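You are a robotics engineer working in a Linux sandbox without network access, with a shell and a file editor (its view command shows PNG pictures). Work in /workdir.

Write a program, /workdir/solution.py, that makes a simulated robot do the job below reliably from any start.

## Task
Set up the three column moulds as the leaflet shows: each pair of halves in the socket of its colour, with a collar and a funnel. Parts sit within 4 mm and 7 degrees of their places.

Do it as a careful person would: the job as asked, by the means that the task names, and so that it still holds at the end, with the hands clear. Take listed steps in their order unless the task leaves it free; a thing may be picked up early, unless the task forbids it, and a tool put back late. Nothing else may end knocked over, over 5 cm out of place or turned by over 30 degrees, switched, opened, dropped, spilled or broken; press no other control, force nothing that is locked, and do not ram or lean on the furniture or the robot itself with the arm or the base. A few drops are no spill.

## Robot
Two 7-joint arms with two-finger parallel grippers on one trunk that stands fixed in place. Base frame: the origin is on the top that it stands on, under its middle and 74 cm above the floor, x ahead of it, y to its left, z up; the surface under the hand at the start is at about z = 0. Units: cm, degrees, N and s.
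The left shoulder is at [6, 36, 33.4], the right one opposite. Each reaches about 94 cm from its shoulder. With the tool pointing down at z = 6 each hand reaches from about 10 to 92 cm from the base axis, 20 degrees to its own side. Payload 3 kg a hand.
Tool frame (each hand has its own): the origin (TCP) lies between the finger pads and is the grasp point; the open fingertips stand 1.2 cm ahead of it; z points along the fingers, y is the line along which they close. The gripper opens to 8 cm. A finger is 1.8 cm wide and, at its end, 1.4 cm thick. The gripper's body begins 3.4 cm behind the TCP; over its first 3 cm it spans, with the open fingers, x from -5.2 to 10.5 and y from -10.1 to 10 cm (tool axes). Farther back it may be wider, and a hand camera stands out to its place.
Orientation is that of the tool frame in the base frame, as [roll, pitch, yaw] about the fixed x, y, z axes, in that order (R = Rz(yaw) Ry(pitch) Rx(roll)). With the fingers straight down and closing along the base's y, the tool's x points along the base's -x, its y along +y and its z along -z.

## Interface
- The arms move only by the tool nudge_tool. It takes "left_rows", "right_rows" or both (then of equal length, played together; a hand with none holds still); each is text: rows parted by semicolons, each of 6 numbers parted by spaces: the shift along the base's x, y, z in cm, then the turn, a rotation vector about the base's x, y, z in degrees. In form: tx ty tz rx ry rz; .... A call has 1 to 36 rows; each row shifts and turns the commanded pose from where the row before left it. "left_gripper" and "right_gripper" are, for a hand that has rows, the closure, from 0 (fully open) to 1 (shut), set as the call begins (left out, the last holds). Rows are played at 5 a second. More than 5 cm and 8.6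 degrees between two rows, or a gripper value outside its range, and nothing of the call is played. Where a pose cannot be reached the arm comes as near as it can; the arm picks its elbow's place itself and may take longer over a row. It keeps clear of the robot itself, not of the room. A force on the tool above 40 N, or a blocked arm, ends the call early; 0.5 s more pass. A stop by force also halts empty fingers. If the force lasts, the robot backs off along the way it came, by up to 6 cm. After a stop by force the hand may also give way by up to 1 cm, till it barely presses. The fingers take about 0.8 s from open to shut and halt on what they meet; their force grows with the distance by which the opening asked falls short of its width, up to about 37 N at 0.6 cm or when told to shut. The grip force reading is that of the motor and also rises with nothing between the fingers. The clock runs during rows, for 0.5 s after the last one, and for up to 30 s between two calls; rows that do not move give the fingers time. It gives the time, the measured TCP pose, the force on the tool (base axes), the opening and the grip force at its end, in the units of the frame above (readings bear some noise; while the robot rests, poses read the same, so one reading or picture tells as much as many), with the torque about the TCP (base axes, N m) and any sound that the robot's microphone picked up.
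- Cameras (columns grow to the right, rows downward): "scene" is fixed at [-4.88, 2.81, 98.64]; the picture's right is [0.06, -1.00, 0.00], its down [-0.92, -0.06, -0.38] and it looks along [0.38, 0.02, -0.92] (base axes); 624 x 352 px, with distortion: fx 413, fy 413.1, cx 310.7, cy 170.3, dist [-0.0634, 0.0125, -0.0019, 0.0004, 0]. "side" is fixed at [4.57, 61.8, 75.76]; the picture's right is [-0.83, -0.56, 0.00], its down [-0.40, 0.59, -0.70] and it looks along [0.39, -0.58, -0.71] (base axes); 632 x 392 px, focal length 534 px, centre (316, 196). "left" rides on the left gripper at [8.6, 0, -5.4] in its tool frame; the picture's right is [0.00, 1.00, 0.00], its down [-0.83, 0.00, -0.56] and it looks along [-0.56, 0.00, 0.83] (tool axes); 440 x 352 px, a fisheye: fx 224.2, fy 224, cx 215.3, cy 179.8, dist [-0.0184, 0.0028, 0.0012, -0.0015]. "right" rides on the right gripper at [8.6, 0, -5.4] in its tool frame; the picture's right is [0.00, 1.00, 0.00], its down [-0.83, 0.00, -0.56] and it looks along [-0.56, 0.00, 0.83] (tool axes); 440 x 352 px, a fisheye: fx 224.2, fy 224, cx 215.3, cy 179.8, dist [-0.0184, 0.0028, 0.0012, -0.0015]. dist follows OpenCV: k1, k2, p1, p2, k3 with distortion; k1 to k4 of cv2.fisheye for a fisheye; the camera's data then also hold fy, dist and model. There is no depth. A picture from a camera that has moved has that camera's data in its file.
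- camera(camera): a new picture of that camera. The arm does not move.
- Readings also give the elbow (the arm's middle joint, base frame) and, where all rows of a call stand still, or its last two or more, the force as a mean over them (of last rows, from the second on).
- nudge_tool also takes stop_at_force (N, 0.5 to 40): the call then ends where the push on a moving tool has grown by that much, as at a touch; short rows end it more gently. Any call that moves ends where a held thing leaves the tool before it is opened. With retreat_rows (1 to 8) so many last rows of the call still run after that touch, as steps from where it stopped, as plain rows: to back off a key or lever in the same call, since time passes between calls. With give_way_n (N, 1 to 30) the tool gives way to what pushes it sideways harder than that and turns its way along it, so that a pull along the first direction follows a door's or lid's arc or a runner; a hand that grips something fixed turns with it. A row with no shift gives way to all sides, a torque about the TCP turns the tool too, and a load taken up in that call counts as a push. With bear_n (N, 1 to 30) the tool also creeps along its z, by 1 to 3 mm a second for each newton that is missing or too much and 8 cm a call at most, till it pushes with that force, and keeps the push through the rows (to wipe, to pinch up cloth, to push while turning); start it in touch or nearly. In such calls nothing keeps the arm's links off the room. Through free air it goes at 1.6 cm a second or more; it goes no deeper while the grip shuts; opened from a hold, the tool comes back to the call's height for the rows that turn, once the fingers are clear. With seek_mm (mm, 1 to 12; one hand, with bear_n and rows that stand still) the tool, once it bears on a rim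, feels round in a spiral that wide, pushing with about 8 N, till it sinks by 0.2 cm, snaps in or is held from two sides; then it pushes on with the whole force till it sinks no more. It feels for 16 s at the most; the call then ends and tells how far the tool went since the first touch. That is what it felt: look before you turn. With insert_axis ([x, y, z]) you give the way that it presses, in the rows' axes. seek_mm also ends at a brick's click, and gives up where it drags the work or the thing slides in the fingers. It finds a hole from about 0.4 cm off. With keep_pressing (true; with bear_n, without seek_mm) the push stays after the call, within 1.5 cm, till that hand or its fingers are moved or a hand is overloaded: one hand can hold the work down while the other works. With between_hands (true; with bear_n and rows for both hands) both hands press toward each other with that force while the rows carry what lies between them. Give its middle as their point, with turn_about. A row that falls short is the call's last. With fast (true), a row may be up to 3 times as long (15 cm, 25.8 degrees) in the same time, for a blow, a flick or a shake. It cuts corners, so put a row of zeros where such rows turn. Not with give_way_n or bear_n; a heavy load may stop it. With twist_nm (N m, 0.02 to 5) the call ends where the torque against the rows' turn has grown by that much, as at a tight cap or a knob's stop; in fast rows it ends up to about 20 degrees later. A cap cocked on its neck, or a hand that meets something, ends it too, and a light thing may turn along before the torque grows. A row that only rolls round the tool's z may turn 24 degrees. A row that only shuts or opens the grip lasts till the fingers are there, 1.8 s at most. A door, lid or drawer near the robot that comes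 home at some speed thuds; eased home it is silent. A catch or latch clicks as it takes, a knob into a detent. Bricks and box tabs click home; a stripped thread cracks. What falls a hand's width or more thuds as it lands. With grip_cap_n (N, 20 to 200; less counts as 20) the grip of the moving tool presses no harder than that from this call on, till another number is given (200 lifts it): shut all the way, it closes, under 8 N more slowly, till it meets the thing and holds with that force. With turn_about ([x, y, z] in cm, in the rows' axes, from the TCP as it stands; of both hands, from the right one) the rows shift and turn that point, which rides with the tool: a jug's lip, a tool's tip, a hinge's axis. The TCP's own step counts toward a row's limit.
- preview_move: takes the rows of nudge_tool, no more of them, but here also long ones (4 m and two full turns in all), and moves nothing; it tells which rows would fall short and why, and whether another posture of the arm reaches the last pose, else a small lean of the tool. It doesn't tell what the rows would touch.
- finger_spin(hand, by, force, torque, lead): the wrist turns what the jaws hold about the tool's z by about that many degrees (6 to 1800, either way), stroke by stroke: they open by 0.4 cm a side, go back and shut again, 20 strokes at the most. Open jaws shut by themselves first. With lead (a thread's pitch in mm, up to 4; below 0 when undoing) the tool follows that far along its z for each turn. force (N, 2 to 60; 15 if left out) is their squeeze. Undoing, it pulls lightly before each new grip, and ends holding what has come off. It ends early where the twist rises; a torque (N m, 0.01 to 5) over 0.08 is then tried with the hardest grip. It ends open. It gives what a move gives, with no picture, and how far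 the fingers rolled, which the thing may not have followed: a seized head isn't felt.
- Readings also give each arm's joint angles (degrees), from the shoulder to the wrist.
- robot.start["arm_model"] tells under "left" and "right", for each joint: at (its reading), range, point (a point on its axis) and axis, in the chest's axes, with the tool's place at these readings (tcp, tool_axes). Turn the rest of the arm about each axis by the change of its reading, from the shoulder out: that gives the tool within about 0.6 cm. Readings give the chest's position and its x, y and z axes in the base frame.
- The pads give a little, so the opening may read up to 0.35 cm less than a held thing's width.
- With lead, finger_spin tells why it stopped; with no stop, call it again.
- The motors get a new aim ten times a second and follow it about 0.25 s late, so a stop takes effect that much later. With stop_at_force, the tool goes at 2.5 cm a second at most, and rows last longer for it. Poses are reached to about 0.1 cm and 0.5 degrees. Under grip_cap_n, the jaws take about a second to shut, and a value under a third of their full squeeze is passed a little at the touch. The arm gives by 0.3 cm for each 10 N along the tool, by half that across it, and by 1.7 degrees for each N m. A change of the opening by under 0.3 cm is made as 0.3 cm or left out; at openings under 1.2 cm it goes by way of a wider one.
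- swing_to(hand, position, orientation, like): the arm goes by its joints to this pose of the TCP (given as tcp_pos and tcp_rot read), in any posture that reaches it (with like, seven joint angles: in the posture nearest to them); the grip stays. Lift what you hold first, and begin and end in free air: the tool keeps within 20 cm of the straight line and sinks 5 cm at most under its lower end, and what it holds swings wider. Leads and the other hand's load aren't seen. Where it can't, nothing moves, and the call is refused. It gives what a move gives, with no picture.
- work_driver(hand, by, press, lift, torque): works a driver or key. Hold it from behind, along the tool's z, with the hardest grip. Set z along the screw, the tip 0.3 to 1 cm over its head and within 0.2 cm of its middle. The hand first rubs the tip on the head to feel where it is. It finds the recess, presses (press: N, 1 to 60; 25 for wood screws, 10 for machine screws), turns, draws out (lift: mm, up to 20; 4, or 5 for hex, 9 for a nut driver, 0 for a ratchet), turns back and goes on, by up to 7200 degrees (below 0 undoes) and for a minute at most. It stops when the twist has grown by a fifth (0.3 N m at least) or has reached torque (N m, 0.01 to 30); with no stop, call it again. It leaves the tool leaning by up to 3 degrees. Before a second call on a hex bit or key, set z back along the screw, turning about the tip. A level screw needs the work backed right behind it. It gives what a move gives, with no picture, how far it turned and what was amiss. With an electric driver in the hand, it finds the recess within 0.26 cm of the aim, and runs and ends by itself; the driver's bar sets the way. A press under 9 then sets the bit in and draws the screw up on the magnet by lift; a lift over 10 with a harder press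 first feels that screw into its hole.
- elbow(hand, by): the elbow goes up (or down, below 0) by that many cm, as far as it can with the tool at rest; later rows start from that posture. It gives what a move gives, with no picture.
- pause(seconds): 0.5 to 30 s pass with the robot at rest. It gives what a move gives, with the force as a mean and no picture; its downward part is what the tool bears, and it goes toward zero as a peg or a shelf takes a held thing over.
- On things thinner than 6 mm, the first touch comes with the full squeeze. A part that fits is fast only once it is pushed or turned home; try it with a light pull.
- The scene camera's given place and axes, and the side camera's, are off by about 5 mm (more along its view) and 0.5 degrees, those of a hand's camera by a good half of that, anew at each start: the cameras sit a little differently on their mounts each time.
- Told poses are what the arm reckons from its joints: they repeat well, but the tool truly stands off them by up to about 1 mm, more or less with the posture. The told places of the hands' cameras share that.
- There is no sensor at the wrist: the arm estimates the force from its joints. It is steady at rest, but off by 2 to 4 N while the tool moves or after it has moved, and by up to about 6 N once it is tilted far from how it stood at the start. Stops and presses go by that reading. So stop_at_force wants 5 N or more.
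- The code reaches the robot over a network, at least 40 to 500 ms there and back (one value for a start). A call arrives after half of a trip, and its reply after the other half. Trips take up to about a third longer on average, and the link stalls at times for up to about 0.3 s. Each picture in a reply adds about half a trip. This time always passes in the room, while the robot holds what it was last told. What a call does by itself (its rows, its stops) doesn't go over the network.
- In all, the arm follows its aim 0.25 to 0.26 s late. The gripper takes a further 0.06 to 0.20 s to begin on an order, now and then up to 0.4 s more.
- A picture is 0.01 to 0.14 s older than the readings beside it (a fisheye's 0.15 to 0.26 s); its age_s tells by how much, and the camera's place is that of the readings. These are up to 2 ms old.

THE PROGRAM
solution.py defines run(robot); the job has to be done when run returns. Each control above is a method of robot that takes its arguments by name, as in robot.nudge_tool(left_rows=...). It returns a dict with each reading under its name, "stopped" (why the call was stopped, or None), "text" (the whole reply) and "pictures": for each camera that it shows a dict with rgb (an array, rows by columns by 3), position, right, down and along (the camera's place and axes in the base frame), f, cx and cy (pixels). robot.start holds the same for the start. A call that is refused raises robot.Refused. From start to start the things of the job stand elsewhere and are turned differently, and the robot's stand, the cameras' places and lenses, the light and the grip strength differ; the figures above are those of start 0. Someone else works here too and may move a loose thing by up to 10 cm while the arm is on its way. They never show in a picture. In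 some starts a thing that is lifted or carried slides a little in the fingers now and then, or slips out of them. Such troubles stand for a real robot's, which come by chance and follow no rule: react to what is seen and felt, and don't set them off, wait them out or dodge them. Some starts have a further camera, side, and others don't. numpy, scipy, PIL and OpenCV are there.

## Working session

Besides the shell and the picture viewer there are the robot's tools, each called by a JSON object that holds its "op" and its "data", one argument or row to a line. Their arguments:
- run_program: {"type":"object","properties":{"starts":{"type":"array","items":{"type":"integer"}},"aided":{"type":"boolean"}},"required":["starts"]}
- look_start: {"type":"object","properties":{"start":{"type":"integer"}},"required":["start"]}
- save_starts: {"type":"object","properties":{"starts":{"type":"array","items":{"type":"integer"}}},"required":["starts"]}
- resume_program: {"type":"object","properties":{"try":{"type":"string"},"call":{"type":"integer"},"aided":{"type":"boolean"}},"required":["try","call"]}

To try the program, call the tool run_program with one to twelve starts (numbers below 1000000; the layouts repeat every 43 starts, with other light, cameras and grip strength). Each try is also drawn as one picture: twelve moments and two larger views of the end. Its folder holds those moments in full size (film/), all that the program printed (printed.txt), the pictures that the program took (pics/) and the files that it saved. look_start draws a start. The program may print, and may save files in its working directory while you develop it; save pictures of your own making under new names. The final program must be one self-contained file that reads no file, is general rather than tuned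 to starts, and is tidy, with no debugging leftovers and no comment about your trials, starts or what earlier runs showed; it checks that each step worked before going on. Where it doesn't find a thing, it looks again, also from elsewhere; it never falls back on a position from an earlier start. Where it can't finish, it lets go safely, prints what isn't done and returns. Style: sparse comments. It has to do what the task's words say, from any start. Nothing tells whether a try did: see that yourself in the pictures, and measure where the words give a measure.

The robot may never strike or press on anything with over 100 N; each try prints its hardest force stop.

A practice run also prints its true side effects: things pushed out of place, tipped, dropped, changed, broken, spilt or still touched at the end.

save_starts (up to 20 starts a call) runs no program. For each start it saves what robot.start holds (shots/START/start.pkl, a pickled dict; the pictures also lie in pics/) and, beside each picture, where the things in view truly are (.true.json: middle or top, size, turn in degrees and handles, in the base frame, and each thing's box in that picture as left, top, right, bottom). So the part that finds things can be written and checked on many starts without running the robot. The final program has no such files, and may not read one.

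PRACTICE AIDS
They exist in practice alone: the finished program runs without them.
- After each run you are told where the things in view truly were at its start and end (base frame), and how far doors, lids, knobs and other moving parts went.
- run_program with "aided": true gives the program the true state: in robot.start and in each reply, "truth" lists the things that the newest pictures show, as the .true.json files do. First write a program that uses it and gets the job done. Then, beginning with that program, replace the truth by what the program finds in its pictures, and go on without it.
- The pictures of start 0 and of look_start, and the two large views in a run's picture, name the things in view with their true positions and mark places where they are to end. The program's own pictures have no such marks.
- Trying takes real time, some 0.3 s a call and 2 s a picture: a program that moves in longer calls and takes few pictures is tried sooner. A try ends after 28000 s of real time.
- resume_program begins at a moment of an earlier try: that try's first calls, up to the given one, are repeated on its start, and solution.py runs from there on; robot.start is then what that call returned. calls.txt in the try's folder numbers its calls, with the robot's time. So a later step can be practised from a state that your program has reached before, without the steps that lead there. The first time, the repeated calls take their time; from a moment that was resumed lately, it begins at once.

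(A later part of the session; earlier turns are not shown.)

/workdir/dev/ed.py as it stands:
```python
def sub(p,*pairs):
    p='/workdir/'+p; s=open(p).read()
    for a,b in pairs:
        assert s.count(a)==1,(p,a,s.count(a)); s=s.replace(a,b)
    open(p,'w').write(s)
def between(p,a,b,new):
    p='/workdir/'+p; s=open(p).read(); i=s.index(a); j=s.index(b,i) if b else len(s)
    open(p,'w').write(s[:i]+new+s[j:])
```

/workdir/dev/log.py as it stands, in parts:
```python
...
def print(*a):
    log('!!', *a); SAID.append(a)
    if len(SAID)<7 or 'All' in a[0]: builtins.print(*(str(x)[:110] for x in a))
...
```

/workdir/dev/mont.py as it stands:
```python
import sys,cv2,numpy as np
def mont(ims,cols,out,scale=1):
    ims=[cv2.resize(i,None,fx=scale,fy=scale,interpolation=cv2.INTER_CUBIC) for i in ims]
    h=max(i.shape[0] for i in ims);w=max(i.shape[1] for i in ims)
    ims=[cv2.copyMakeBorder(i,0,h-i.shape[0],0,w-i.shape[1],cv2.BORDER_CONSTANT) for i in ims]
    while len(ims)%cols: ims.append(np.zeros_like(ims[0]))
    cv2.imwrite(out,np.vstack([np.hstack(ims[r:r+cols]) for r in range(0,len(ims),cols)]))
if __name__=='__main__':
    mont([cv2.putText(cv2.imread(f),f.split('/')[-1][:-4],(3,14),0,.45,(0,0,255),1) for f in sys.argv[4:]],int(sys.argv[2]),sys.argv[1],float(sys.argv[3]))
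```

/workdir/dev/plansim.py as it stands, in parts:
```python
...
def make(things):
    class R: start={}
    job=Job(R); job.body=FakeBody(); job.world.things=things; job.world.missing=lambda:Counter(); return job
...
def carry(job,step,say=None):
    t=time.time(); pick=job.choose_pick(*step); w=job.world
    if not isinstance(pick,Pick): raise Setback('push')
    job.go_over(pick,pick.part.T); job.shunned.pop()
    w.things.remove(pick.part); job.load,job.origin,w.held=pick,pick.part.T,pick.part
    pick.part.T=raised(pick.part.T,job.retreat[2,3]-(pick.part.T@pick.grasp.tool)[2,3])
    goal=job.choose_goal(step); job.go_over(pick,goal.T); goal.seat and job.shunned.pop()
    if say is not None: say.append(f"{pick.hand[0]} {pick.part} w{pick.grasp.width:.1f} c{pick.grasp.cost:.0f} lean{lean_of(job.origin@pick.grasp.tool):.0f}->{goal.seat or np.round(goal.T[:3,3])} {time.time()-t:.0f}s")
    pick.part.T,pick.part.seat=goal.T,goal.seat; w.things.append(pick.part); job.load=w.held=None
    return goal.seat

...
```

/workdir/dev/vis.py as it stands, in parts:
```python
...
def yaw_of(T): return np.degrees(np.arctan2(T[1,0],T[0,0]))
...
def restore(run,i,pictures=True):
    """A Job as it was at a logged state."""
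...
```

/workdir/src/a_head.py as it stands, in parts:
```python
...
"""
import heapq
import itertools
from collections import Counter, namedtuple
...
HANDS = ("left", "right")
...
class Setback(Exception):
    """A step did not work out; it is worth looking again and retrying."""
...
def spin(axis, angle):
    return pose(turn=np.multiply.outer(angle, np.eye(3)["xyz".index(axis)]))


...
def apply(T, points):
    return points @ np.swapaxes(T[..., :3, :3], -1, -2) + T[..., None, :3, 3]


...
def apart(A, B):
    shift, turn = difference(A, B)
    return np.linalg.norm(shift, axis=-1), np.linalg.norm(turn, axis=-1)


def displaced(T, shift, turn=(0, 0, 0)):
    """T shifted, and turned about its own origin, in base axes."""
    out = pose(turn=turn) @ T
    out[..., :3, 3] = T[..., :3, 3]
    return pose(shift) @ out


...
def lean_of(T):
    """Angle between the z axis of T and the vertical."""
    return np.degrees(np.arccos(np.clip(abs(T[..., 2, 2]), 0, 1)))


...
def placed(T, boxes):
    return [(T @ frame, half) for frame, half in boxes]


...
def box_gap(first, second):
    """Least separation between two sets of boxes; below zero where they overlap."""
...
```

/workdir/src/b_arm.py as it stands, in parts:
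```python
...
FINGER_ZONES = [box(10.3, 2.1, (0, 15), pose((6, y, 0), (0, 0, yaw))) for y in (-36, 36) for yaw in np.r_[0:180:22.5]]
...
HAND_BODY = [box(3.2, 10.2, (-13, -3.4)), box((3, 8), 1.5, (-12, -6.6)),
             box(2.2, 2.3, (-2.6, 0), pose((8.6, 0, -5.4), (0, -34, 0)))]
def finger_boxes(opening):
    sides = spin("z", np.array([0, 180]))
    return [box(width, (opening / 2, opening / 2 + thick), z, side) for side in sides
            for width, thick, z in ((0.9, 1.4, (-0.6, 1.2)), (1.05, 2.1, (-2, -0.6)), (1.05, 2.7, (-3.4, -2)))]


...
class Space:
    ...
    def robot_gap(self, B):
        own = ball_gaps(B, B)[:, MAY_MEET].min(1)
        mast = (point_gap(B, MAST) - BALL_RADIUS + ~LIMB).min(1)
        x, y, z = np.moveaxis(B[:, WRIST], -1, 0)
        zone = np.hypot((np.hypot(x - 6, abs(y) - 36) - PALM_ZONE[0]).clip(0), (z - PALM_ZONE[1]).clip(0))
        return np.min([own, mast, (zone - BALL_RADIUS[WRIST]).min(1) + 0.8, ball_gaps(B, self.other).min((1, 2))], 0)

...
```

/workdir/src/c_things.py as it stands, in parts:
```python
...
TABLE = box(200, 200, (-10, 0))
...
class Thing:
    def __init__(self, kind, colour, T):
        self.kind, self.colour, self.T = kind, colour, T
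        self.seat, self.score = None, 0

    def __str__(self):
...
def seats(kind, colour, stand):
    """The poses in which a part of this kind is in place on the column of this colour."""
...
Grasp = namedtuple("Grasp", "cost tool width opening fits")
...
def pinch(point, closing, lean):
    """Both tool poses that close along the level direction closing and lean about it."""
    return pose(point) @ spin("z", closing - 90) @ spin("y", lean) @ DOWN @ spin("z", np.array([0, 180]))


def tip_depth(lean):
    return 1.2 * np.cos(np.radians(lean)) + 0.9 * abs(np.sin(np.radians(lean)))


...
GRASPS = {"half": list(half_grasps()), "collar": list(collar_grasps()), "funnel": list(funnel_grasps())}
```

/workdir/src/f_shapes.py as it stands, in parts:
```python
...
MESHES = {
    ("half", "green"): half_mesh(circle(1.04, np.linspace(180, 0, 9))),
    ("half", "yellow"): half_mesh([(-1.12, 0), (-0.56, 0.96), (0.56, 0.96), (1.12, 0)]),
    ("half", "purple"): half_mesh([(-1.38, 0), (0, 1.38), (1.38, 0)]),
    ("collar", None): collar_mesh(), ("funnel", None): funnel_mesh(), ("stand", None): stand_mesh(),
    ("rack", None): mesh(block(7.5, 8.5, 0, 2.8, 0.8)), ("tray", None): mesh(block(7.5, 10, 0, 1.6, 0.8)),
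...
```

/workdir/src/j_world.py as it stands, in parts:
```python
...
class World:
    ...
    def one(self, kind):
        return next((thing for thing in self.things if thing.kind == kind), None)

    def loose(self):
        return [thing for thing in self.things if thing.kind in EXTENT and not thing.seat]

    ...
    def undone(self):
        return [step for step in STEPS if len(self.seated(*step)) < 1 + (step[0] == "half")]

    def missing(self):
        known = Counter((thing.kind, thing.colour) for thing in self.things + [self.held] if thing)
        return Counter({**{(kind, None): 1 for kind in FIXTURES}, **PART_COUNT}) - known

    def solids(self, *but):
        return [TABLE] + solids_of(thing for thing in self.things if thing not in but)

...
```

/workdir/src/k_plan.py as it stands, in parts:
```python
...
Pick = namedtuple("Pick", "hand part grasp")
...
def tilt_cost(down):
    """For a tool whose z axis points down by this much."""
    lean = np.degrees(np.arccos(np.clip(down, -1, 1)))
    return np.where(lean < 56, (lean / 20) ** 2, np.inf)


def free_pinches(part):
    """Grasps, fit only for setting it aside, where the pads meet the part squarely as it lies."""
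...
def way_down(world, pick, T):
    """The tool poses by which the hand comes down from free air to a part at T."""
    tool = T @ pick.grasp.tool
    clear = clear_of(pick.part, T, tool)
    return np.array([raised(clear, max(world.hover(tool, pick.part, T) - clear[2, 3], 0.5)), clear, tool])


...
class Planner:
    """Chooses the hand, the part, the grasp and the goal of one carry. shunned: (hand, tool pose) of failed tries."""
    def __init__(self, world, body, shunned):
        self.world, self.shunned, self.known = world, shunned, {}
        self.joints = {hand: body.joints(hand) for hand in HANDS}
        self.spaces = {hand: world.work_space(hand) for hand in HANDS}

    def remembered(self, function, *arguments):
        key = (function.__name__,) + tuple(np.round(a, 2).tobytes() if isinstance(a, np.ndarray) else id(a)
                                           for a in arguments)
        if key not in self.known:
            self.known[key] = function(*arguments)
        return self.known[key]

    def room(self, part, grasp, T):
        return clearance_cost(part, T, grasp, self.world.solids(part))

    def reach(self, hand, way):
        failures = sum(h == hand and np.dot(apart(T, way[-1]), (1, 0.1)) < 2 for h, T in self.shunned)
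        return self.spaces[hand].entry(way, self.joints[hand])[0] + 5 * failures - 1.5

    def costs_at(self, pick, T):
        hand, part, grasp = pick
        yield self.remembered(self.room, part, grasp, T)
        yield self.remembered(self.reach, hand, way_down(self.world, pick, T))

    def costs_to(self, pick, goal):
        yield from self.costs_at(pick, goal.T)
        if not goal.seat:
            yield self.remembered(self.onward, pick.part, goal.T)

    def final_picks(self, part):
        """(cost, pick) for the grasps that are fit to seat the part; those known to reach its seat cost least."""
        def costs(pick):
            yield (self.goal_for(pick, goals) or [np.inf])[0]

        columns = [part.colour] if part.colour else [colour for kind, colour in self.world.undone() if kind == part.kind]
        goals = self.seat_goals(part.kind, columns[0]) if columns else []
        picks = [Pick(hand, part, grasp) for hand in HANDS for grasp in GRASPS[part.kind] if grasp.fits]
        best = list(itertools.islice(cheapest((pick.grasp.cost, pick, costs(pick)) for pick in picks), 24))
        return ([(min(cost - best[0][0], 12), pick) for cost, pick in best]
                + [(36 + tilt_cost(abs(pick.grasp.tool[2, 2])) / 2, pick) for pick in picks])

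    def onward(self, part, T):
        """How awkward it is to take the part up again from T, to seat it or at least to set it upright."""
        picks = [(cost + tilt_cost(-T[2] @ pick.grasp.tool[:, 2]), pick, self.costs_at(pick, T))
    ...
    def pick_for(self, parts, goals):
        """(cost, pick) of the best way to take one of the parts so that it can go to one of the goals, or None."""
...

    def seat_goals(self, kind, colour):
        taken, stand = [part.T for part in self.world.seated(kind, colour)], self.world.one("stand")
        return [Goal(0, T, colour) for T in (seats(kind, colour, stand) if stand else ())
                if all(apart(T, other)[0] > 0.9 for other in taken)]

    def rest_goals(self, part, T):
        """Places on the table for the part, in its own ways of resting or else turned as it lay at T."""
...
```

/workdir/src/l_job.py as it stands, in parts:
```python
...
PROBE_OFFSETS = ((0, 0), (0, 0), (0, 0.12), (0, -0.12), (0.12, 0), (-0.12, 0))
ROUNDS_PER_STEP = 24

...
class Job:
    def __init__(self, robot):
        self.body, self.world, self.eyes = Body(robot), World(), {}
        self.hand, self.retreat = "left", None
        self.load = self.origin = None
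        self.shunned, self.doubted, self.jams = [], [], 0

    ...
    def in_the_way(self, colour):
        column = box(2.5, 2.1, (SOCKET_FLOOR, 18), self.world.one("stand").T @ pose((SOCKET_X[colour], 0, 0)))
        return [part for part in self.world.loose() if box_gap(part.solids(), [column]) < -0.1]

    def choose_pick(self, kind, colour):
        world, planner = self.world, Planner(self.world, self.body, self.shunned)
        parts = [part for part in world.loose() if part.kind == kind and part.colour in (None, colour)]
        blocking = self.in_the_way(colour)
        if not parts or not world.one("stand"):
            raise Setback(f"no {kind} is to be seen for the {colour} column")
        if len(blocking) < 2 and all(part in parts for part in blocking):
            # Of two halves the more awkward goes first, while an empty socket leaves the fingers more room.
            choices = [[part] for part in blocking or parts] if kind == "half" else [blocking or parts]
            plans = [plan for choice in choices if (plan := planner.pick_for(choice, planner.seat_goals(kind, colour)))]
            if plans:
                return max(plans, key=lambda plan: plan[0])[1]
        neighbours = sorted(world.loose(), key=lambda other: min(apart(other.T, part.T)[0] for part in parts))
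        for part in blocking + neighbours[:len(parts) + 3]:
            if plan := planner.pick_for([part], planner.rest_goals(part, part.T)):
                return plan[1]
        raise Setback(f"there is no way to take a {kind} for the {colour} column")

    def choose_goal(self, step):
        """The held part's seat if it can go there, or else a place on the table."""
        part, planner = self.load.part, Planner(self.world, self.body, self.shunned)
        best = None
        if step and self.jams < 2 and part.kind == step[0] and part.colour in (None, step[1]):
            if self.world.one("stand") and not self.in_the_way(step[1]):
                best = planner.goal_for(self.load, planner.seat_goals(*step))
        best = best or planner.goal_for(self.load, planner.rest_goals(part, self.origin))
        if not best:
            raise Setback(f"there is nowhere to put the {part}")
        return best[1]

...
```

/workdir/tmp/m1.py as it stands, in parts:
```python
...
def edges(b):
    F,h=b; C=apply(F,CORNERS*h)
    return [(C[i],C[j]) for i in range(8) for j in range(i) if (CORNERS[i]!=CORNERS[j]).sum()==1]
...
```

View /workdir/runs/020_start121/film.png

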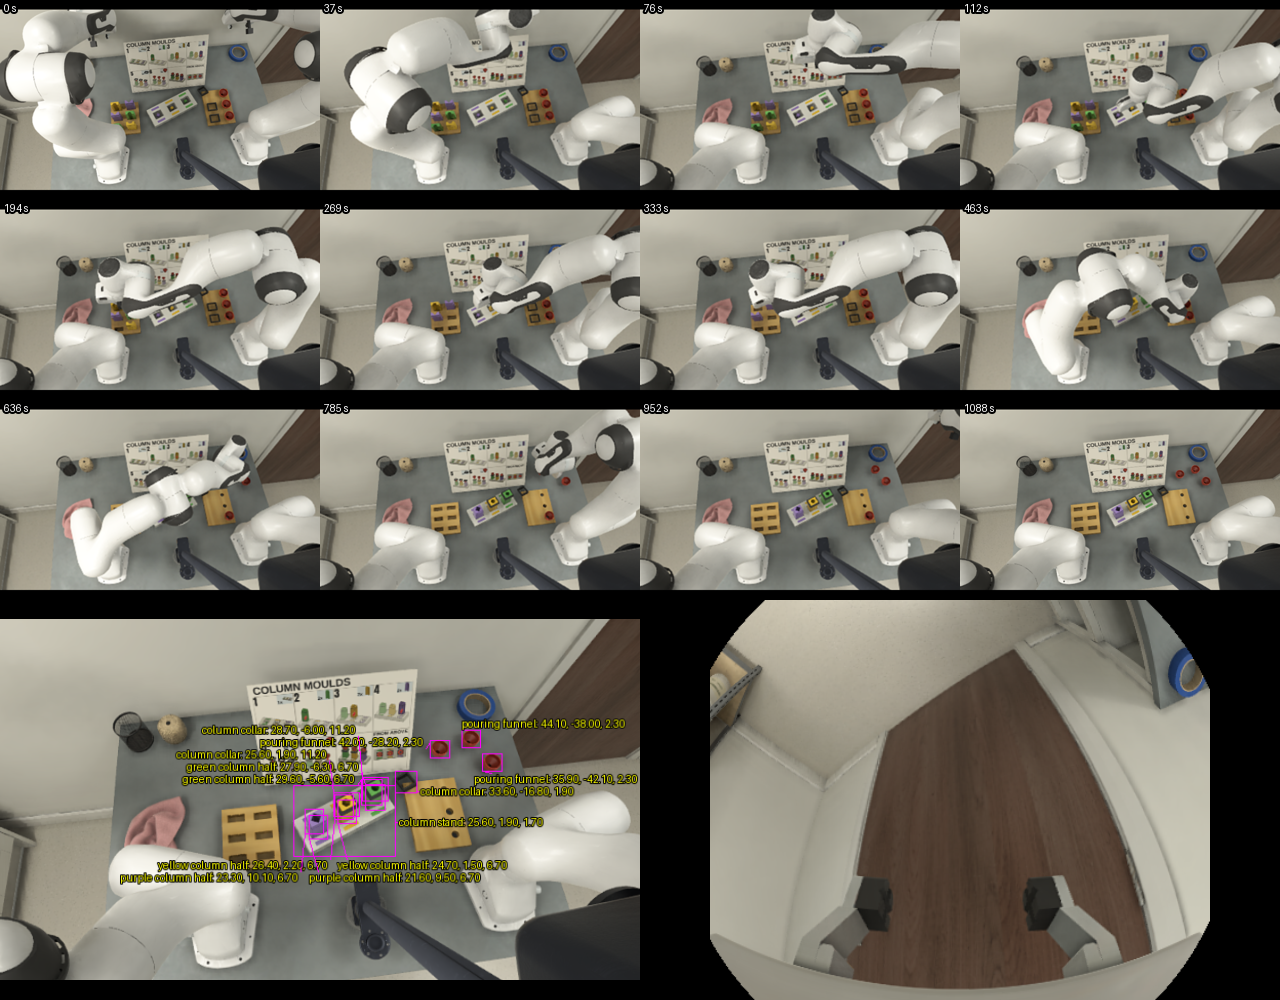

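```bash
cd /workdir; grep -E "^PICK|^state" runs/020_start121/log.txt | cut -c1-150 | sed -n 22,34p; cat > tmp/q1.py <<'E'
import sys; sys.path.insert(0,'dev')
from vis import *
job,views,S=restore(sys.argv[1],int(sys.argv[2]))
w=job.world; kind=S['args'][0]
for t in w.things: print(t,t.T[:3,3],round(yaw_of(t.T)),lean_of(t.T).round(),t.seat)
pl=Planner(w,job.body,job.shunned)
for part in [p for p in w.loose() if p.kind==kind]:
    C=Counter(); ok=[]
    for g in GRASPS[kind]+list(free_pinches(part)):
        tag='free' if g.cost>=10 and not g.fits else g.fits
        if np.isinf(tilt_cost(-part.T[2]@g.tool[:,2])): continue
        tool=part.T@g.tool
        if np.isinf(pl.room(part,g,part.T)):
            why=[]
            for nm,sol in [('table',[TABLE])]+[(str(t),t.solids()) for t in w.things if t is not part]:
                if box_gap(placed(tool,finger_boxes(g.opening)),sol)<.08: why.append('f:'+nm)
                elif box_gap(placed(tool,HAND_BODY),sol)<.45: why.append('h:'+nm)
            if box_gap(placed(tool,finger_boxes(g.opening)),FINGER_ZONES)<.08: why.append('zone')
            C[tag,'room',tuple(sorted(set(why)))]+=1; continue
        r=[pl.reach(h,way_down(w,Pick(h,part,g),part.T)) for h in HANDS]
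        C[tag,'reach' if np.isinf(min(r)) else 'OK']+=1
        if np.isfinite(min(r)): ok.append((round(g.cost,1),round(g.width,1),np.round(r,1),lean_of(tool).round()))
    for k,v in C.most_common(): print(v,k)
    print(ok[:10])
E
python tmp/q1.py 020_start121 16 | cut -c1-400;  python tmp/q1.py 020_start98 24 | tail -22 | cut -c1-400
```

```text
state 14
PICK ('collar', 'yellow') left collar [ 16.9  -19.97   2.4 ] yaw 89.8 tilt 0.0 s0.77  w 4.3 at [0.   0.   1.24] lean 10.0 10.0 0.6s
state 15
state 16
PICK ('collar', 'purple') left funnel [ 30.19 -27.3    2.6 ] yaw 1.6 tilt 0.0 s0.65  w 4.65 at [0.  0.  1.7] lean 0.0 0.0 4.1s
state 17
state 18
PICK ('collar', 'purple') left funnel [ 23.61 -27.35   2.6 ] yaw -7.4 tilt 0.0 s0.67  w 4.65 at [0.  0.  1.7] lean 20.0 20.0 9.2s
state 19
state 20
PICK ('collar', 'purple') left funnel [ 44.15 -29.98   2.25] yaw -30.2 tilt 0.0 s0.59  w 4.65 at [0.  0.  1.7] lean 0.0 0.0 4.1s
state 21
state 22
stand [25.62  1.88 -0.02] 112 0.0 None
leaflet [47.45  1.91 -0.  ] -90 0.0 None
tray [ 23.47 -23.57   0.  ] 90 0.0 None
rack [22.49 27.45 -0.01] 90 0.0 None
collar [ 33.57 -16.89   1.92] 17 21.0 None
funnel [ 23.61 -27.35   2.6 ] -7 0.0 None
funnel [ 30.19 -27.3    2.6 ] 2 0.0 None
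funnel [ 16.99 -27.41   2.6 ] 3 0.0 None
green half [29.59 -5.66  6.69] -69 0.0 green
green half [27.95 -6.3   6.69] 111 0.0 green
yellow half [24.82  1.56  6.7 ] 112 0.0 yellow
yellow half [26.41  2.24  6.71] -68 0.0 yellow
purple half [21.73  9.52  6.7 ] 111 0.0 purple
purple half [23.33 10.12  6.7 ] -68 0.0 purple
collar [28.79 -6.02 11.2 ] 111 0.0 green
collar [25.59  1.92 11.2 ] 112 0.0 yellow
70 ('free', 'room', ('h:collar', 'h:green half'))
70 ('free', 'room', ('h:collar', 'h:green half', 'h:leaflet'))
64 ('free', 'room', ('f:tray', 'h:collar', 'h:green half', 'h:leaflet'))
51 ('free', 'room', ('f:tray', 'h:leaflet'))
35 ('free', 'room', ('f:tray', 'h:collar', 'h:green half'))
35 ('free', 'room', ('f:tray', 'h:collar', 'h:funnel', 'h:green half'))
30 (True, 'room', ('f:leaflet',))
30 ('free', 'room', ('f:tray', 'h:collar', 'h:green half', 'h:leaflet', 'h:stand', 'h:table'))
28 ('free', 'room', ('f:leaflet', 'f:tray'))
27 ('free', 'room', ('f:leaflet', 'f:tray', 'h:funnel'))
25 (True, 'room', ('f:leaflet', 'f:table'))
24 ('free', 'room', ('h:collar', 'h:funnel', 'h:green half'))
23 ('free', 'room', ('f:tray', 'h:collar', 'h:green half', 'h:leaflet', 'h:stand'))
22 (True, 'room', ('h:collar', 'h:green half', 'h:stand'))
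21 (True, 'room', ('h:collar', 'h:green half'))
21 ('free', 'room', ('f:leaflet', 'f:tray', 'h:funnel', 'h:table'))
17 (True, 'room', ('h:collar', 'h:green half', 'h:leaflet', 'h:stand'))
16 (True, 'room', ('h:collar', 'h:green half', 'h:leaflet'))
13 (True, 'room', ('h:green half', 'h:leaflet', 'h:stand'))
12 ('free', 'room', ('f:tray', 'h:collar', 'h:funnel', 'h:green half', 'h:stand'))
11 (True, 'room', ('f:leaflet', 'h:collar', 'h:green half'))
11 ('free', 'room', ('f:tray', 'h:leaflet', 'h:table'))
10 (False, 'room', ('f:leaflet', 'f:table', 'f:tray'))
9 (True, 'room', ('f:leaflet', 'f:table', 'h:collar', 'h:green half'))
9 (True, 'room', ('f:leaflet', 'f:table', 'h:collar', 'h:green half', 'h:stand'))
9 (True, 'room', ('h:green half', 'h:leaflet', 'h:stand', 'h:table'))
9 ('free', 'room', ('f:tray', 'h:collar', 'h:funnel', 'h:green half', 'h:stand', 'h:table'))
9 ('free', 'room', ('h:green half', 'h:leaflet'))
9 ('free', 'room', ('f:leaflet', 'f:tray', 'h:green half'))
8 (False, 'room', ('f:tray', 'h:collar', 'h:green half', 'h:leaflet', 'h:stand'))
8 (False, 'room', ('f:tray', 'h:collar', 'h:green half', 'h:leaflet'))
8 ('free', 'room', ('h:collar', 'h:funnel', 'h:green half', 'h:stand', 'h:table', 'h:tray'))
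8 ('free', 'room', ('h:collar', 'h:funnel', 'h:green half', 'h:stand'))
7 (False, 'room', ('f:tray', 'h:leaflet'))
7 ('free', 'room', ('h:green half', 'h:leaflet', 'h:table'))
7 ('free', 'room', ('h:collar', 'h:funnel', 'h:green half', 'h:tray'))
7 ('free', 'room', ('f:tray', 'h:collar', 'h:funnel', 'h:green half', 'h:table'))
6 (False, 'room', ('f:tray', 'h:collar', 'h:green half', 'h:stand'))
6 ('free', 'room', ('f:tray', 'h:green half'))
6 ('free', 'room', ('f:leaflet', 'f:tray', 'h:collar', 'h:green half', 'h:stand'))
6 ('free', 'room', ('h:leaflet',))
5 (True, 'room', ('f:leaflet', 'h:collar', 'h:green half', 'h:stand'))
5 (True, 'room', ('h:collar', 'h:green half', 'h:leaflet', 'h:stand', 'h:table'))
5 ('free', 'room', ('f:tray', 'h:funnel', 'h:leaflet'))
5 ('free', 'room', ('f:tray', 'h:collar', 'h:leaflet'))
5 ('free', 'room', ('f:leaflet', 'f:tray', 'h:green half', 'h:stand', 'h:table'))
4 (False, 'room', ('f:tray', 'h:collar', 'h:green half'))
4 (True, 'room', ('f:table', 'h:collar', 'h:green half', 'h:leaflet', 'h:stand'))
4 (True, 'room', ('f:leaflet', 'h:collar', 'h:green half', 'h:stand', 'h:table'))
4 ('free', 'room', ('f:leaflet', 'f:table', 'f:tray'))
4 ('free', 'room', ('f:tray', 'h:collar', 'h:green half', 'h:stand'))
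4 (True, 'room', ('h:collar', 'h:green half', 'h:stand', 'h:tray'))
4 ('free', 'room', ('h:collar', 'h:funnel', 'h:green half', 'h:leaflet'))
4 ('free', 'room', ('f:tray', 'h:collar', 'h:green half', 'h:leaflet', 'h:table'))
4 ('free', 'room', ('h:collar', 'h:funnel', 'h:green half', 'h:table', 'h:tray'))
4 ('free', 'room', ('f:leaflet', 'f:tray', 'h:collar', 'h:green half', 'h:stand', 'h:table'))
4 ('free', 'room', ('f:tray', 'h:green half', 'h:leaflet', 'h:table'))
3 (True, 'room', ('f:leaflet', 'h:collar'))
3 (True, 'room', ('f:leaflet', 'h:table'))
3 ('free', 'room', ('h:green half', 'h:leaflet', 'h:stand'))
3 ('free', 'room', ('h:green half', 'h:leaflet', 'h:stand', 'h:table'))
3 ('free', 'room', ('h:collar', 'h:green half', 'h:leaflet', 'h:table'))
3 ('free', 'room', ('f:tray', 'h:green half', 'h:leaflet', 'h:stand', 'h:table'))
3 ('free', 'room', ('h:collar', 'h:green half', 'h:leaflet', 'h:stand'))
3 ('free', 'room', ('h:collar', 'h:green half', 'h:leaflet', 'h:stand', 'h:table'))
3 ('free', 'room', ('f:leaflet', 'f:tray', 'h:collar', 'h:green half'))
3 ('free', 'room', ('f:tray', 'h:green half', 'h:leaflet'))
3 ('free', 'room', ('h:leaflet', 'h:table'))
2 (False, 'room', ('f:leaflet', 'f:table', 'f:tray', 'h:green half', 'h:stand'))
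2 (False, 'room', ('f:tray', 'h:green half', 'h:leaflet', 'h:stand'))
2 (False, 'room', ('f:tray', 'h:green half', 'h:leaflet', 'h:stand', 'h:table'))
2 (True, 'room', ('f:table', 'h:collar', 'h:green half', 'h:leaflet'))
2 (False, 'room', ('f:tray', 'h:leaflet', 'h:stand', 'h:table'))
2 (False, 'room', ('f:tray', 'h:leaflet', 'h:stand'))
2 (True, 'room', ('h:leaflet', 'h:stand'))
2 (True, 'room', ('h:leaflet', 'h:stand', 'h:table'))
2 (True, 'room', ('h:collar', 'h:green half', 'h:leaflet', 'h:table'))
2 (True, 'room', ('f:leaflet', 'h:collar', 'h:green half', 'h:table'))
2 ('free', 'room', ('f:leaflet', 'f:table', 'h:collar', 'h:green half', 'h:stand'))
2 (True, 'room', ('f:leaflet', 'f:table', 'h:tray'))
2 (True, 'room', ('f:leaflet', 'h:table', 'h:tray'))
2 ('free', 'room', ('f:tray', 'h:funnel', 'h:leaflet', 'h:table'))
2 ('free', 'room', ('f:tray', 'h:funnel', 'h:green half'))
2 ('free', 'room', ('f:leaflet', 'h:collar', 'h:green half', 'h:stand'))
2 ('free', 'room', ('f:leaflet', 'h:collar', 'h:green half', 'h:stand', 'h:table'))
2 ('free', 'room', ('h:funnel', 'h:table', 'h:tray'))
2 ('free', 'room', ('h:funnel',))
2 ('free', 'room', ('f:leaflet', 'f:tray', 'h:collar'))
2 ('free', 'room', ('h:green half',))
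1 (True, 'room', ('f:leaflet', 'f:table', 'h:green half'))
1 (False, 'room', ('f:tray', 'h:collar', 'h:green half', 'h:leaflet', 'h:stand', 'h:table'))
1 (False, 'room', ('f:leaflet', 'f:table', 'h:collar', 'h:green half', 'h:stand'))
1 (False, 'room', ('f:leaflet', 'f:table', 'h:collar', 'h:green half'))
1 (True, 'room', ('h:collar', 'h:funnel', 'h:green half', 'h:stand', 'h:tray'))
1 (True, 'room', ('h:collar', 'h:funnel', 'h:green half', 'h:stand'))
1 (True, 'room', ('h:collar', 'h:green half', 'h:stand', 'h:table', 'h:tray'))
1 ('free', 'room', ('f:tray', 'h:green half', 'h:leaflet', 'h:stand'))
1 ('free', 'room', ('h:collar', 'h:green half', 'h:stand', 'h:table', 'h:tray'))
1 ('free', 'room', ('h:collar', 'h:green half', 'h:stand'))
1 ('free', 'room', ('f:tray', 'h:funnel', 'h:green half', 'h:table'))
1 ('free', 'room', ('f:tray', 'h:funnel', 'h:table'))
1 ('free', 'room', ('f:tray', 'h:funnel'))
1 ('free', 'room', ('h:funnel', 'h:leaflet', 'h:table', 'h:tray'))
1 ('free', 'room', ('f:leaflet', 'f:tray', 'h:table'))
1 ('free', 'room', ('f:tray', 'h:green half', 'h:stand'))
[]
yellow half [28.   -0.97  6.7 ] -5 0.0 yellow
yellow half [27.82 -2.82  6.7 ] 175 0.0 yellow
purple half [36.51 -1.8   6.7 ] -5 0.0 purple
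purple half [36.37 -3.46  6.57] 175 1.0 purple
collar [19.48 -1.15 11.21] -5 0.0 green
collar [27.91 -1.91 11.19] -5 0.0 yellow
collar [36.47 -2.64 11.21] -5 0.0 purple
funnel [19.51 -1.05 13.2 ] -10 0.0 green
funnel [28.03 -1.88 13.19] -10 0.0 yellow
378 ('free', 'room', ('zone',))
43 (True, 'room', ('f:table', 'zone'))
34 ('free', 'room', ('h:tray', 'zone'))
13 ('free', 'reach')
10 (True, 'room', ('zone',))
2 (False, 'room', ('f:table', 'h:tray', 'zone'))
2 (False, 'room', ('f:table', 'zone'))
2 (True, 'room', ('h:table', 'zone'))
1 (True, 'room', ('f:table', 'h:tray', 'zone'))
1 (False, 'room', ('h:tray', 'zone'))
1 (False, 'room', ('zone',))
1 ('free', 'room', ('h:tray',))
[]
```

```bash
cd /workdir; python - <<'E'
import sys; sys.path.insert(0,'dev')
from ed import *
between('src/k_plan.py','def free_pinches','def clear_of','''def free_pinches(part):
    """Grasps, fit only for setting it aside, where the pads meet the part squarely as it lies."""
    shape = MESHES[part.kind, part.colour]
    points = apply(part.T, np.vstack([shape.skin, shape.edges.points]))
    level = min(part.T.T[:2], key=lambda axis: abs(axis[2]))
    closings = np.degrees(np.arctan2(level[1], level[0])) + np.arange(0, 180, 15)
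    for closing, lean, roll in itertools.product(closings, (0, 20, -20, 35, -35, 50, -50), (0, 20, -20)):
        tools = spin("z", closing - 90) @ spin("x", roll) @ pinch((0, 0, 0), 90, lean)
        across = spin("z", closing + 90)[:3, 0]
        lowest = max(points[:, 2].min(), 0) + tip_depth(lean) + 0.25
        places = [part.T[:3, 3] * (1, 1, 0) + across * a + (0, 0, z)
                  for a in np.arange(-2, 2.1, 0.5) for z in np.arange(lowest, points[:, 2].max() + 1, 0.6)[-5:]]
        x, y, z = np.moveaxis((points - np.array(places).reshape(-1, 1, 3)) @ tools[0, :3, :3], -1, 0)
        pad, finger = (abs(x) < 0.65) & (abs(z - 0.2) < 0.75), (abs(x) < 0.95) & (z < 1.25)
        (high, low), (most, least) = ((np.where(on, y, -9).max(1), np.where(on, y, 9).min(1)) for on in (pad, finger))
        for i in np.flatnonzero((most - high < 0.1) & (low - least < 0.1) & (abs(high - low - 3.5) < 2)):
            width, middle = most[i] - least[i], places[i] + tools[0, :3, 1] * (most[i] + least[i]) / 2
            for tool in displaced(tools, middle):
                yield Grasp(10 + abs(lean) / 12 + abs(roll) / 4, np.linalg.solve(part.T, tool), width, width + 0.9, False)


''')
E
sed -i 's/for k,v in C.most_common(): print(v,k)/print([kv for kv in C.most_common() if kv[0][1]!="room"],sum(C.values()))/; s/^for t in w.things: print.*//; s/print(ok\[:10\])/print(part.T[:3,3],part.T[:3,2]); [print(o) for o in sorted(ok,key=lambda o:o[0]+o[2].min())[:8]]/; s/lean_of(tool).round()))/lean_of(tool).round(),tool[:3,1],g.tool[:3,3]))/' tmp/q1.py; time python tmp/q1.py 020_start121 16 | cut -c1-400; time python tmp/q1.py 020_start98 24 | tail -22 | cut -c1-400
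```

```text
[] 2566
[ 33.57 -16.89   1.92] [0.26 0.25 0.93]
[(('free', 'reach'), 64), (('free', 'OK'), 4)] 2488
[ 18.79 -35.04   1.79] [-0.2  -0.85  0.48]
(14.2, np.float64(4.9), array([3. , 5.3]), np.float64(50.0), array([-0.31,  0.95, -0.  ]), array([-0.94,  1.29,  0.72]))
(14.2, np.float64(4.9), array([ 6.4, 10.8]), np.float64(50.0), array([-0.54,  0.84,  0.  ]), array([-0.94,  0.93,  0.74]))
(17.9, np.float64(4.8), array([ 7.8, 13.8]), np.float64(40.0), array([-0.51,  0.79,  0.34]), array([-0.99,  1.21,  1.08]))
(17.9, np.float64(4.8), array([ inf, 14.1]), np.float64(40.0), array([-0.29,  0.89,  0.34]), array([-0.75,  1.12,  1.42]))
real	0m19.181s
user	0m18.596s
sys	0m0.764s

real	0m18.404s
user	0m18.262s
sys	0m0.336s
```

```bash
cd /workdir; for f in runs/0[12]*/log.txt; do awk -v f=$(basename $(dirname $f)) '/^PICK/{p=$0} /  grip 0 /{g=$3" "$4" "$5} /left the tool|left the fingers/ && /^!!/{match(prev,/\[[^]]*\]/); split(p,a," "); print f,a[2],a[5],"grip",g,"->",substr(prev,1,48), substr($0,1,0)} {prev=$0}' $f; done | cut -c1-150
```

```text
014_start19 ('half', green grip [22.43, 31.05, 11.32] -> GOAL green [17.72  2.07  6.72] tilt 0.0 lean 1.0 
014_start19 ('half', green grip [39.7, 9.93, 1.7] -> right_tcp_ 
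014_start19 ('half', green grip [36.26, 8.62, 1.75] -> right_tcp_pos 
014_start26 ('half', yellow grip [26.73, 28.93, 11.36] -> rig 
014_start5 ('half', yellow grip [26.17, 18.95, 9.42] -> r 
018_start19 ('half', green grip [27.98, 23.91, 11.35] -> right 
018_start19 ('half', purple grip [27.2, 31.08, 9.56] -> rig 
018_start19 ('half', purple grip [27.29, 31.16, 9.52] -> right_ 
018_start35 ('half', yellow grip [16.67, 23.92, 11.44] -> ri 
018_start35 ('half', yellow grip [16.83, 23.94, 11.41] -> ri 
018_start41 ('half', purple grip [37.58, 33.91, 9.43] -> ri 
020_start98 ('half', purple grip [32.43, 24.03, 9.52] -> right_ 
```

```bash
cd /workdir; grep -h "MOVE FAILED.*left the tool" runs/0[12]*/log.txt | cut -c1-110; grep -E -A14 -m1 "^GOAL green .17.72" runs/014_start19/log.txt | cut -c1-160; grep -l "left the tool" runs/*/calls.txt | wc -l;  grep -l "left the tool" runs/*/printed.txt; for f in runs/0[12]*/log.txt; do grep -E "^    held" $f | awk -v f=$f '{print}' ; done | wc -l
```

```text
  MOVE FAILED [39.68, 9.92, 4.83] F[1.1, -0.2, -0.3] gap 0.0 margin 24 stopped in row 1 (left hand): the held 
  MOVE FAILED [36.23, 8.63, 11.54] F[1.3, 0.6, -1.2] gap 0.0 margin 19 stopped in row 4 (left hand): the held 
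  MOVE FAILED [26.73, 28.89, 25.43] F[0.1, -0.8, -1.2] gap 0.38 margin 58 stopped in row 5 (right hand): the h
  MOVE FAILED [26.17, 18.87, 20.93] F[0.4, -0.8, -0.5] gap 0.0 margin 55 stopped in row 4 (right hand): the he
  MOVE FAILED [27.98, 23.86, 25.45] F[-0.3, 0.0, -1.2] gap 1.13 margin 70 stopped in row 5 (right hand): the h
  MOVE FAILED [27.25, 31.06, 23.54] F[-1.3, 2.7, -1.6] gap 2.11 margin 53 stopped in row 5 (right hand): the h
  MOVE FAILED [27.3, 31.11, 21.66] F[1.1, 0.8, -0.4] gap 0.0 margin 54 stopped in row 5 (right hand): the held
  MOVE FAILED [16.66, 23.92, 13.93] F[-0.4, 0.7, -0.8] gap 1.29 margin 61 stopped in row 3 (right hand): the h
  MOVE FAILED [16.72, 23.9, 13.9] F[-1.6, -0.1, -0.4] gap 0.0 margin 61 stopped in row 3 (right hand): the hel
  MOVE FAILED [37.62, 33.88, 23.6] F[-2.9, 0.0, -0.6] gap 2.31 margin 29 stopped in row 5 (right hand): the he
  MOVE FAILED [32.43, 24.02, 22.14] F[2.1, -2.3, -1.0] gap 0.22 margin 52 stopped in row 5 (right hand): the h
GOAL green [17.72  2.07  6.72] tilt 0.0 lean 1.0 0.0s
!! Setback: the right arm was stopped: stopped (right hand): the held thing left the tool; the commanded pose is now the measured one
state 4
  grip 8 [18.52, 7.92, 29.99] F[-2.3, 1.7, -0.9] gap 8.0 margin 38  0.1
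  shot 27 scan<survey t214.2 right [18.52, 7.92, 29.99] gap 8.0
  shot 28 scan<survey t219.3 right [23.03, 10.49, 30.02] gap 8.0
  shot 29 scan<survey t223.7 right [18.51, 13.11, 30.01] gap 8.0
    follow 3  rack [27.44 27.48  0.  ] yaw 89.9 tilt 0.0 s0.78  ERR [-0.06 -0.02  0.  ] y-0.1 true tilt 0
    follow 3  stand [25.56 -1.21  0.02] yaw -28.7 tilt 0.0 s0.87  ERR [-0.04 -0.01  0.  ] y0.3 true tilt 0
    follow 3 FAILED green half [21.85 31.09  6.29] yaw -89.6 tilt 0.0 s0.00  ERR [-15.25  20.99   5.39] y5.4 true tilt 90
    track 3  green half [18.55  3.6   6.7 ] yaw -29.1 tilt 0.0 s0.67 green [  0.61 220.78] ERR [-0.05  0.   -0.  ] y-0.1 true tilt 0
    follow 3  purple half [27.45 31.08  6.3 ] yaw 91.1 tilt 0.0 s0.66  ERR [-0.05 -0.02 -0.  ] y1.1 true tilt 0
    follow 3  purple half [33.03 23.89  6.3 ] yaw 90.2 tilt 0.0 s0.71  ERR [-0.07 -0.01  0.  ] y0.2 true tilt 0
    follow 3  yellow half [33.04 31.08  6.3 ] yaw -90.8 tilt 0.0 s0.62  ERR [-0.06 -0.02  0.  ] y-0.8 true tilt 0
    follow 3  yellow half [37.09 26.31  5.5 ] yaw 84.9 tilt 0.0 s0.64  ERR [-0.11  0.01  0.  ] y-1.1 true tilt 0
0
runs/014_start19/printed.txt
runs/014_start26/printed.txt
runs/014_start5/printed.txt
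runs/018_start19/printed.txt
runs/018_start35/printed.txt
runs/018_start41/printed.txt
runs/020_start98/printed.txt
1098
```

```bash
cd /workdir; python - <<'E'
import sys; sys.path.insert(0,'dev')
from ed import *
sub('src/a_head.py',("import heapq\n","import copy\nimport heapq\n"))
sub('src/b_arm.py',(".min(1) + 0.8, ball",".min(1) + 1.2, ball"))
sub('src/j_world.py',("""    def missing(self):""","""    def steps_for(self, part):
        return [(kind, colour) for kind, colour in self.undone() if kind == part.kind and part.colour in (None, colour)]

    def foreseen(self, step):
        \"\"\"The table as it will be when the step's turn comes.\"\"\"
        earlier, later = self.undone()[:self.undone().index(step)], copy.copy(self)
        used = [part for part in self.loose() if set(self.steps_for(part)) <= set(earlier)]
        later.things = [thing for thing in self.things if thing not in used]
        for kind, colour in earlier if self.one("stand") else ():
            for T in seats(kind, colour, self.one("stand"))[:1 + (kind == "half")]:
                later.things.append(Thing(kind, colour if kind == "half" else None, T, colour))
        return later

    def missing(self):"""))
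sub('src/c_things.py',("""    def __init__(self, kind, colour, T):
        self.kind, self.colour, self.T = kind, colour, T
        self.seat, self.score = None, 0
""","""    def __init__(self, kind, colour, T, seat=None):
        self.kind, self.colour, self.T, self.seat, self.score = kind, colour, T, seat, 0
"""))
sub('src/k_plan.py',("""        self.world, self.shunned, self.known = world, shunned, {}
""","""        self.world, self.body, self.shunned, self.known = world, body, shunned, {}
"""),
("""        if not goal.seat:
            yield self.remembered(self.onward, pick.part, goal.T)
""","""        if not goal.seat:
            later = self.remembered(self.at_turn, pick.part, 0)
            yield later.remembered(later.onward, pick.part, goal.T)

    def at_turn(self, part, which):
        \"\"\"A planner for the time of the first (0) or last (-1) step that may use the part.\"\"\"
        steps = self.world.steps_for(part)
        return Planner(self.world.foreseen(steps[which]), self.body, self.shunned) if steps else self

    def hemmed_in(self, part):
        \"\"\"Whether there is hardly a way to take the part.\"\"\"
        grasps = itertools.chain(GRASPS[part.kind], free_pinches(part))
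        picks = (Pick(hand, part, grasp) for grasp in grasps for hand in HANDS
                 if np.isfinite(tilt_cost(-part.T[2] @ grasp.tool[:, 2])))
        usable = (pick for pick in picks if all(np.isfinite(cost) for cost in self.costs_at(pick, part.T)))
        return len(list(itertools.islice(usable, 12))) < 12
"""),
("""        columns = [part.colour] if part.colour else [colour for kind, colour in self.world.undone() if kind == part.kind]
        goals = self.seat_goals(part.kind, columns[0]) if columns else []
""","""        goals = [goal for step in self.world.steps_for(part)[:1] for goal in self.seat_goals(*step)]
"""))
between('src/l_job.py',"    def choose_pick(","    def choose_goal(",'''    def choose_pick(self, kind, colour):
        world, planner = self.world, Planner(self.world, self.body, self.shunned)
        parts = [part for part in world.loose() if (kind, colour) in world.steps_for(part)]
        if not parts or not world.one("stand"):
            raise Setback(f"no {kind} is to be seen for the {colour} column")
        # What the finished columns would put out of reach is moved away while there is room.
        for part in world.loose():
            if part not in parts and self.early_moves < 8 and apart(part.T, world.one("stand").T)[0] < 28:
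                if planner.at_turn(part, -1).hemmed_in(part) and (plan := planner.pick_to_move(part)):
                    self.early_moves += 1
                    return plan[1]
        blocking = self.in_the_way(colour)
        if len(blocking) < 2 and all(part in parts for part in blocking):
            # Of two halves the more awkward goes first, while an empty socket leaves the fingers more room.
            choices = [[part] for part in blocking or parts] if kind == "half" else [blocking or parts]
            plans = [plan for choice in choices if (plan := planner.pick_for(choice, planner.seat_goals(kind, colour)))]
            if plans:
                return max(plans, key=lambda plan: plan[0])[1]
        distance = {other: min(apart(other.T, part.T)[0] for part in blocking or parts) for other in world.loose()}
        for part in sorted(distance, key=distance.get):
            if distance[part] < 14 and (plan := planner.pick_to_move(part)):
                return plan[1]
        raise Setback(f"there is no way to take a {kind} for the {colour} column")

''')
sub('src/l_job.py',("self.shunned, self.doubted, self.jams = [], [], 0","self.shunned, self.doubted, self.jams, self.early_moves = [], [], 0, 0"),("ROUNDS_PER_STEP = 24","ROUNDS_PER_STEP = 32"),
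("if step and self.jams < 2 and part.kind == step[0] and part.colour in (None, step[1]):","if self.jams < 2 and step in self.world.steps_for(part):"))
sub('src/k_plan.py',("""    def seat_goals(self""","""    def pick_to_move(self, part):
        return self.pick_for([part], self.rest_goals(part, part.T))

    def seat_goals(self"""))
E
cat > tmp/q2.py <<'E'
import sys; sys.path.insert(0,'dev')
from plansim import *
job,views,S=restore(sys.argv[1],int(sys.argv[2]))
ov=job.world.overview; job=make(job.world.things); job.world.overview=ov; say=[]; t=time.time()
try:
    while job.world.undone() and len(say)<18: carry(job,job.world.undone()[0],say)
except Setback as e: say.append('!! '+str(e))
print(sys.argv[1],len(say),f'{time.time()-t:.0f}s',' | '.join(s.replace(' half','') for s in say))
E
export OMP_NUM_THREADS=1; python tmp/q2.py 020_start121 0 & python tmp/q2.py 020_start98 0; wait
```

```text
020_start121 13 38s r collar w4.3 c3 lean13->[ 44. -30.   1.] 8s | r green w4.0 c4 lean10->green 6s | r green w4.0 c3 lean0->green 5s | r yellow w4.0 c3 lean10->yellow 4s | r yellow w4.0 c2 lean0->yellow 2s | r purple w4.0 c3 lean10->purple 3s | r purple w4.4 c1 lean0->purple 2s | r collar w4.3 c3 lean10->green 2s | l collar w4.3 c2 lean0->yellow 2s | l collar w4.3 c3 lean10->purple 1s | l funnel w4.7 c0 lean0->green 0s | l funnel w4.7 c0 lean0->yellow 1s | l funnel w4.7 c2 lean20->purple 1s
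020_start98 13 145s r green w4.0 c3 lean10->green 6s | r green w4.0 c2 lean0->green 5s | r yellow w4.0 c2 lean0->yellow 4s | r yellow w4.0 c3 lean0->yellow 4s | r purple w4.4 c0 lean0->purple 4s | r purple w4.4 c1 lean0->purple 3s | l collar w5.1 c2 lean0->green 2s | l collar w4.3 c2 lean0->yellow 1s | l collar w5.1 c3 lean14->purple 1s | l funnel w4.7 c0 lean0->green 0s | l funnel w4.7 c0 lean0->yellow 0s | l funnel w4.8 c12 lean20->[ 34. -44.   2.] 113s | r funnel w4.7 c2 lean44->purple 1s
```

```bash
cd /workdir; python - <<'E'
import sys; sys.path.insert(0,'dev')
from ed import *
sub('src/k_plan.py',("    level = min(part.T.T[:2], key=lambda axis: abs(axis[2]))\n","    level = part.T[:, 2] if part.kind == \"funnel\" else min(part.T.T[:2], key=lambda axis: abs(axis[2]))\n"))
E
cat > tmp/q3.py <<'E'
import sys; sys.path.insert(0,'dev')
from plansim import *
import cProfile,pstats
job,views,S=restore(sys.argv[1],int(sys.argv[2]))
pr=cProfile.Profile(); pr.enable(); p=job.choose_pick(*S['args']); pr.disable()
print(p.hand,p.part,p.grasp.cost,p.grasp.width)
pstats.Stats(pr).sort_stats('cumtime').print_stats(32)
E
OMP_NUM_THREADS=1 python tmp/q3.py 020_start98 24 | cut -c1-150 | grep -v "^$"
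```

```text
left funnel 11.666666666666666 4.814562779816479
         33470849 function calls (33445593 primitive calls) in 110.314 seconds
   Ordered by: cumulative time
   List reduced from 293 to 32 due to restriction <32>
   ncalls  tottime  percall  cumtime  percall filename:lineno(function)
        1    0.000    0.000  110.323  110.323 <string>:1777(choose_pick)
        1    0.005    0.005  110.163  110.163 <string>:1469(pick_to_move)
        2    0.042    0.021  109.403   54.701 <string>:1448(pick_for)
   613/29    0.106    0.000  108.835    3.753 <string>:1363(cheapest)
23248/5285    0.019    0.000  108.801    0.021 {built-in method builtins.next}
    32622    0.043    0.000  107.507    0.003 <string>:1398(costs_at)
20189/13614    0.117    0.000  106.429    0.008 <string>:1384(remembered)
     33/9    0.002    0.000  100.344   11.149 <string>:1440(goal_for)
11906/11822    0.019    0.000  100.218    0.008 <string>:1403(costs_to)
     3592    0.023    0.000   80.641    0.022 <string>:1394(reach)
     3592    0.295    0.000   80.612    0.022 <string>:288(entry)
    13973    0.612    0.000   58.867    0.004 <string>:280(strain)
    13973    1.531    0.000   44.988    0.003 <string>:270(robot_gap)
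      288    0.296    0.001   38.659    0.134 <string>:1433(onward)
    27946   31.118    0.001   33.116    0.001 <string>:210(ball_gaps)
     8002    0.087    0.000   23.121    0.003 <string>:1391(room)
     8002    0.305    0.000   22.412    0.003 <string>:1341(clearance_cost)
    37821    8.550    0.000   17.559    0.000 <string>:122(point_gap)
  1683158   16.752    0.000   16.752    0.000 {method 'reduce' of 'numpy.ufunc' objects}
    11704    1.440    0.000   16.650    0.001 <string>:245(follow)
    11520    1.740    0.000   12.463    0.001 <string>:103(box_gap)
    13973    0.127    0.000    9.924    0.001 <string>:277(room_gap)
    60793    1.528    0.000    8.308    0.000 <string>:195(link_frames)
    31180    0.213    0.000    6.665    0.000 <string>:178(finger_boxes)
    59384    2.538    0.000    6.618    0.000 <string>:49(difference)
   461471    6.111    0.000    6.441    0.000 <string>:184(link)
    51449    6.418    0.000    6.418    0.000 {built-in method numpy._core._multiarray_umath.c_einsum}
   486344    0.277    0.000    6.043    0.000 <string>:198(<genexpr>)
   187081    0.843    0.000    5.227    0.000 <string>:89(box)
   298326    2.491    0.000    4.537    0.000 <string>:25(pose)
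```

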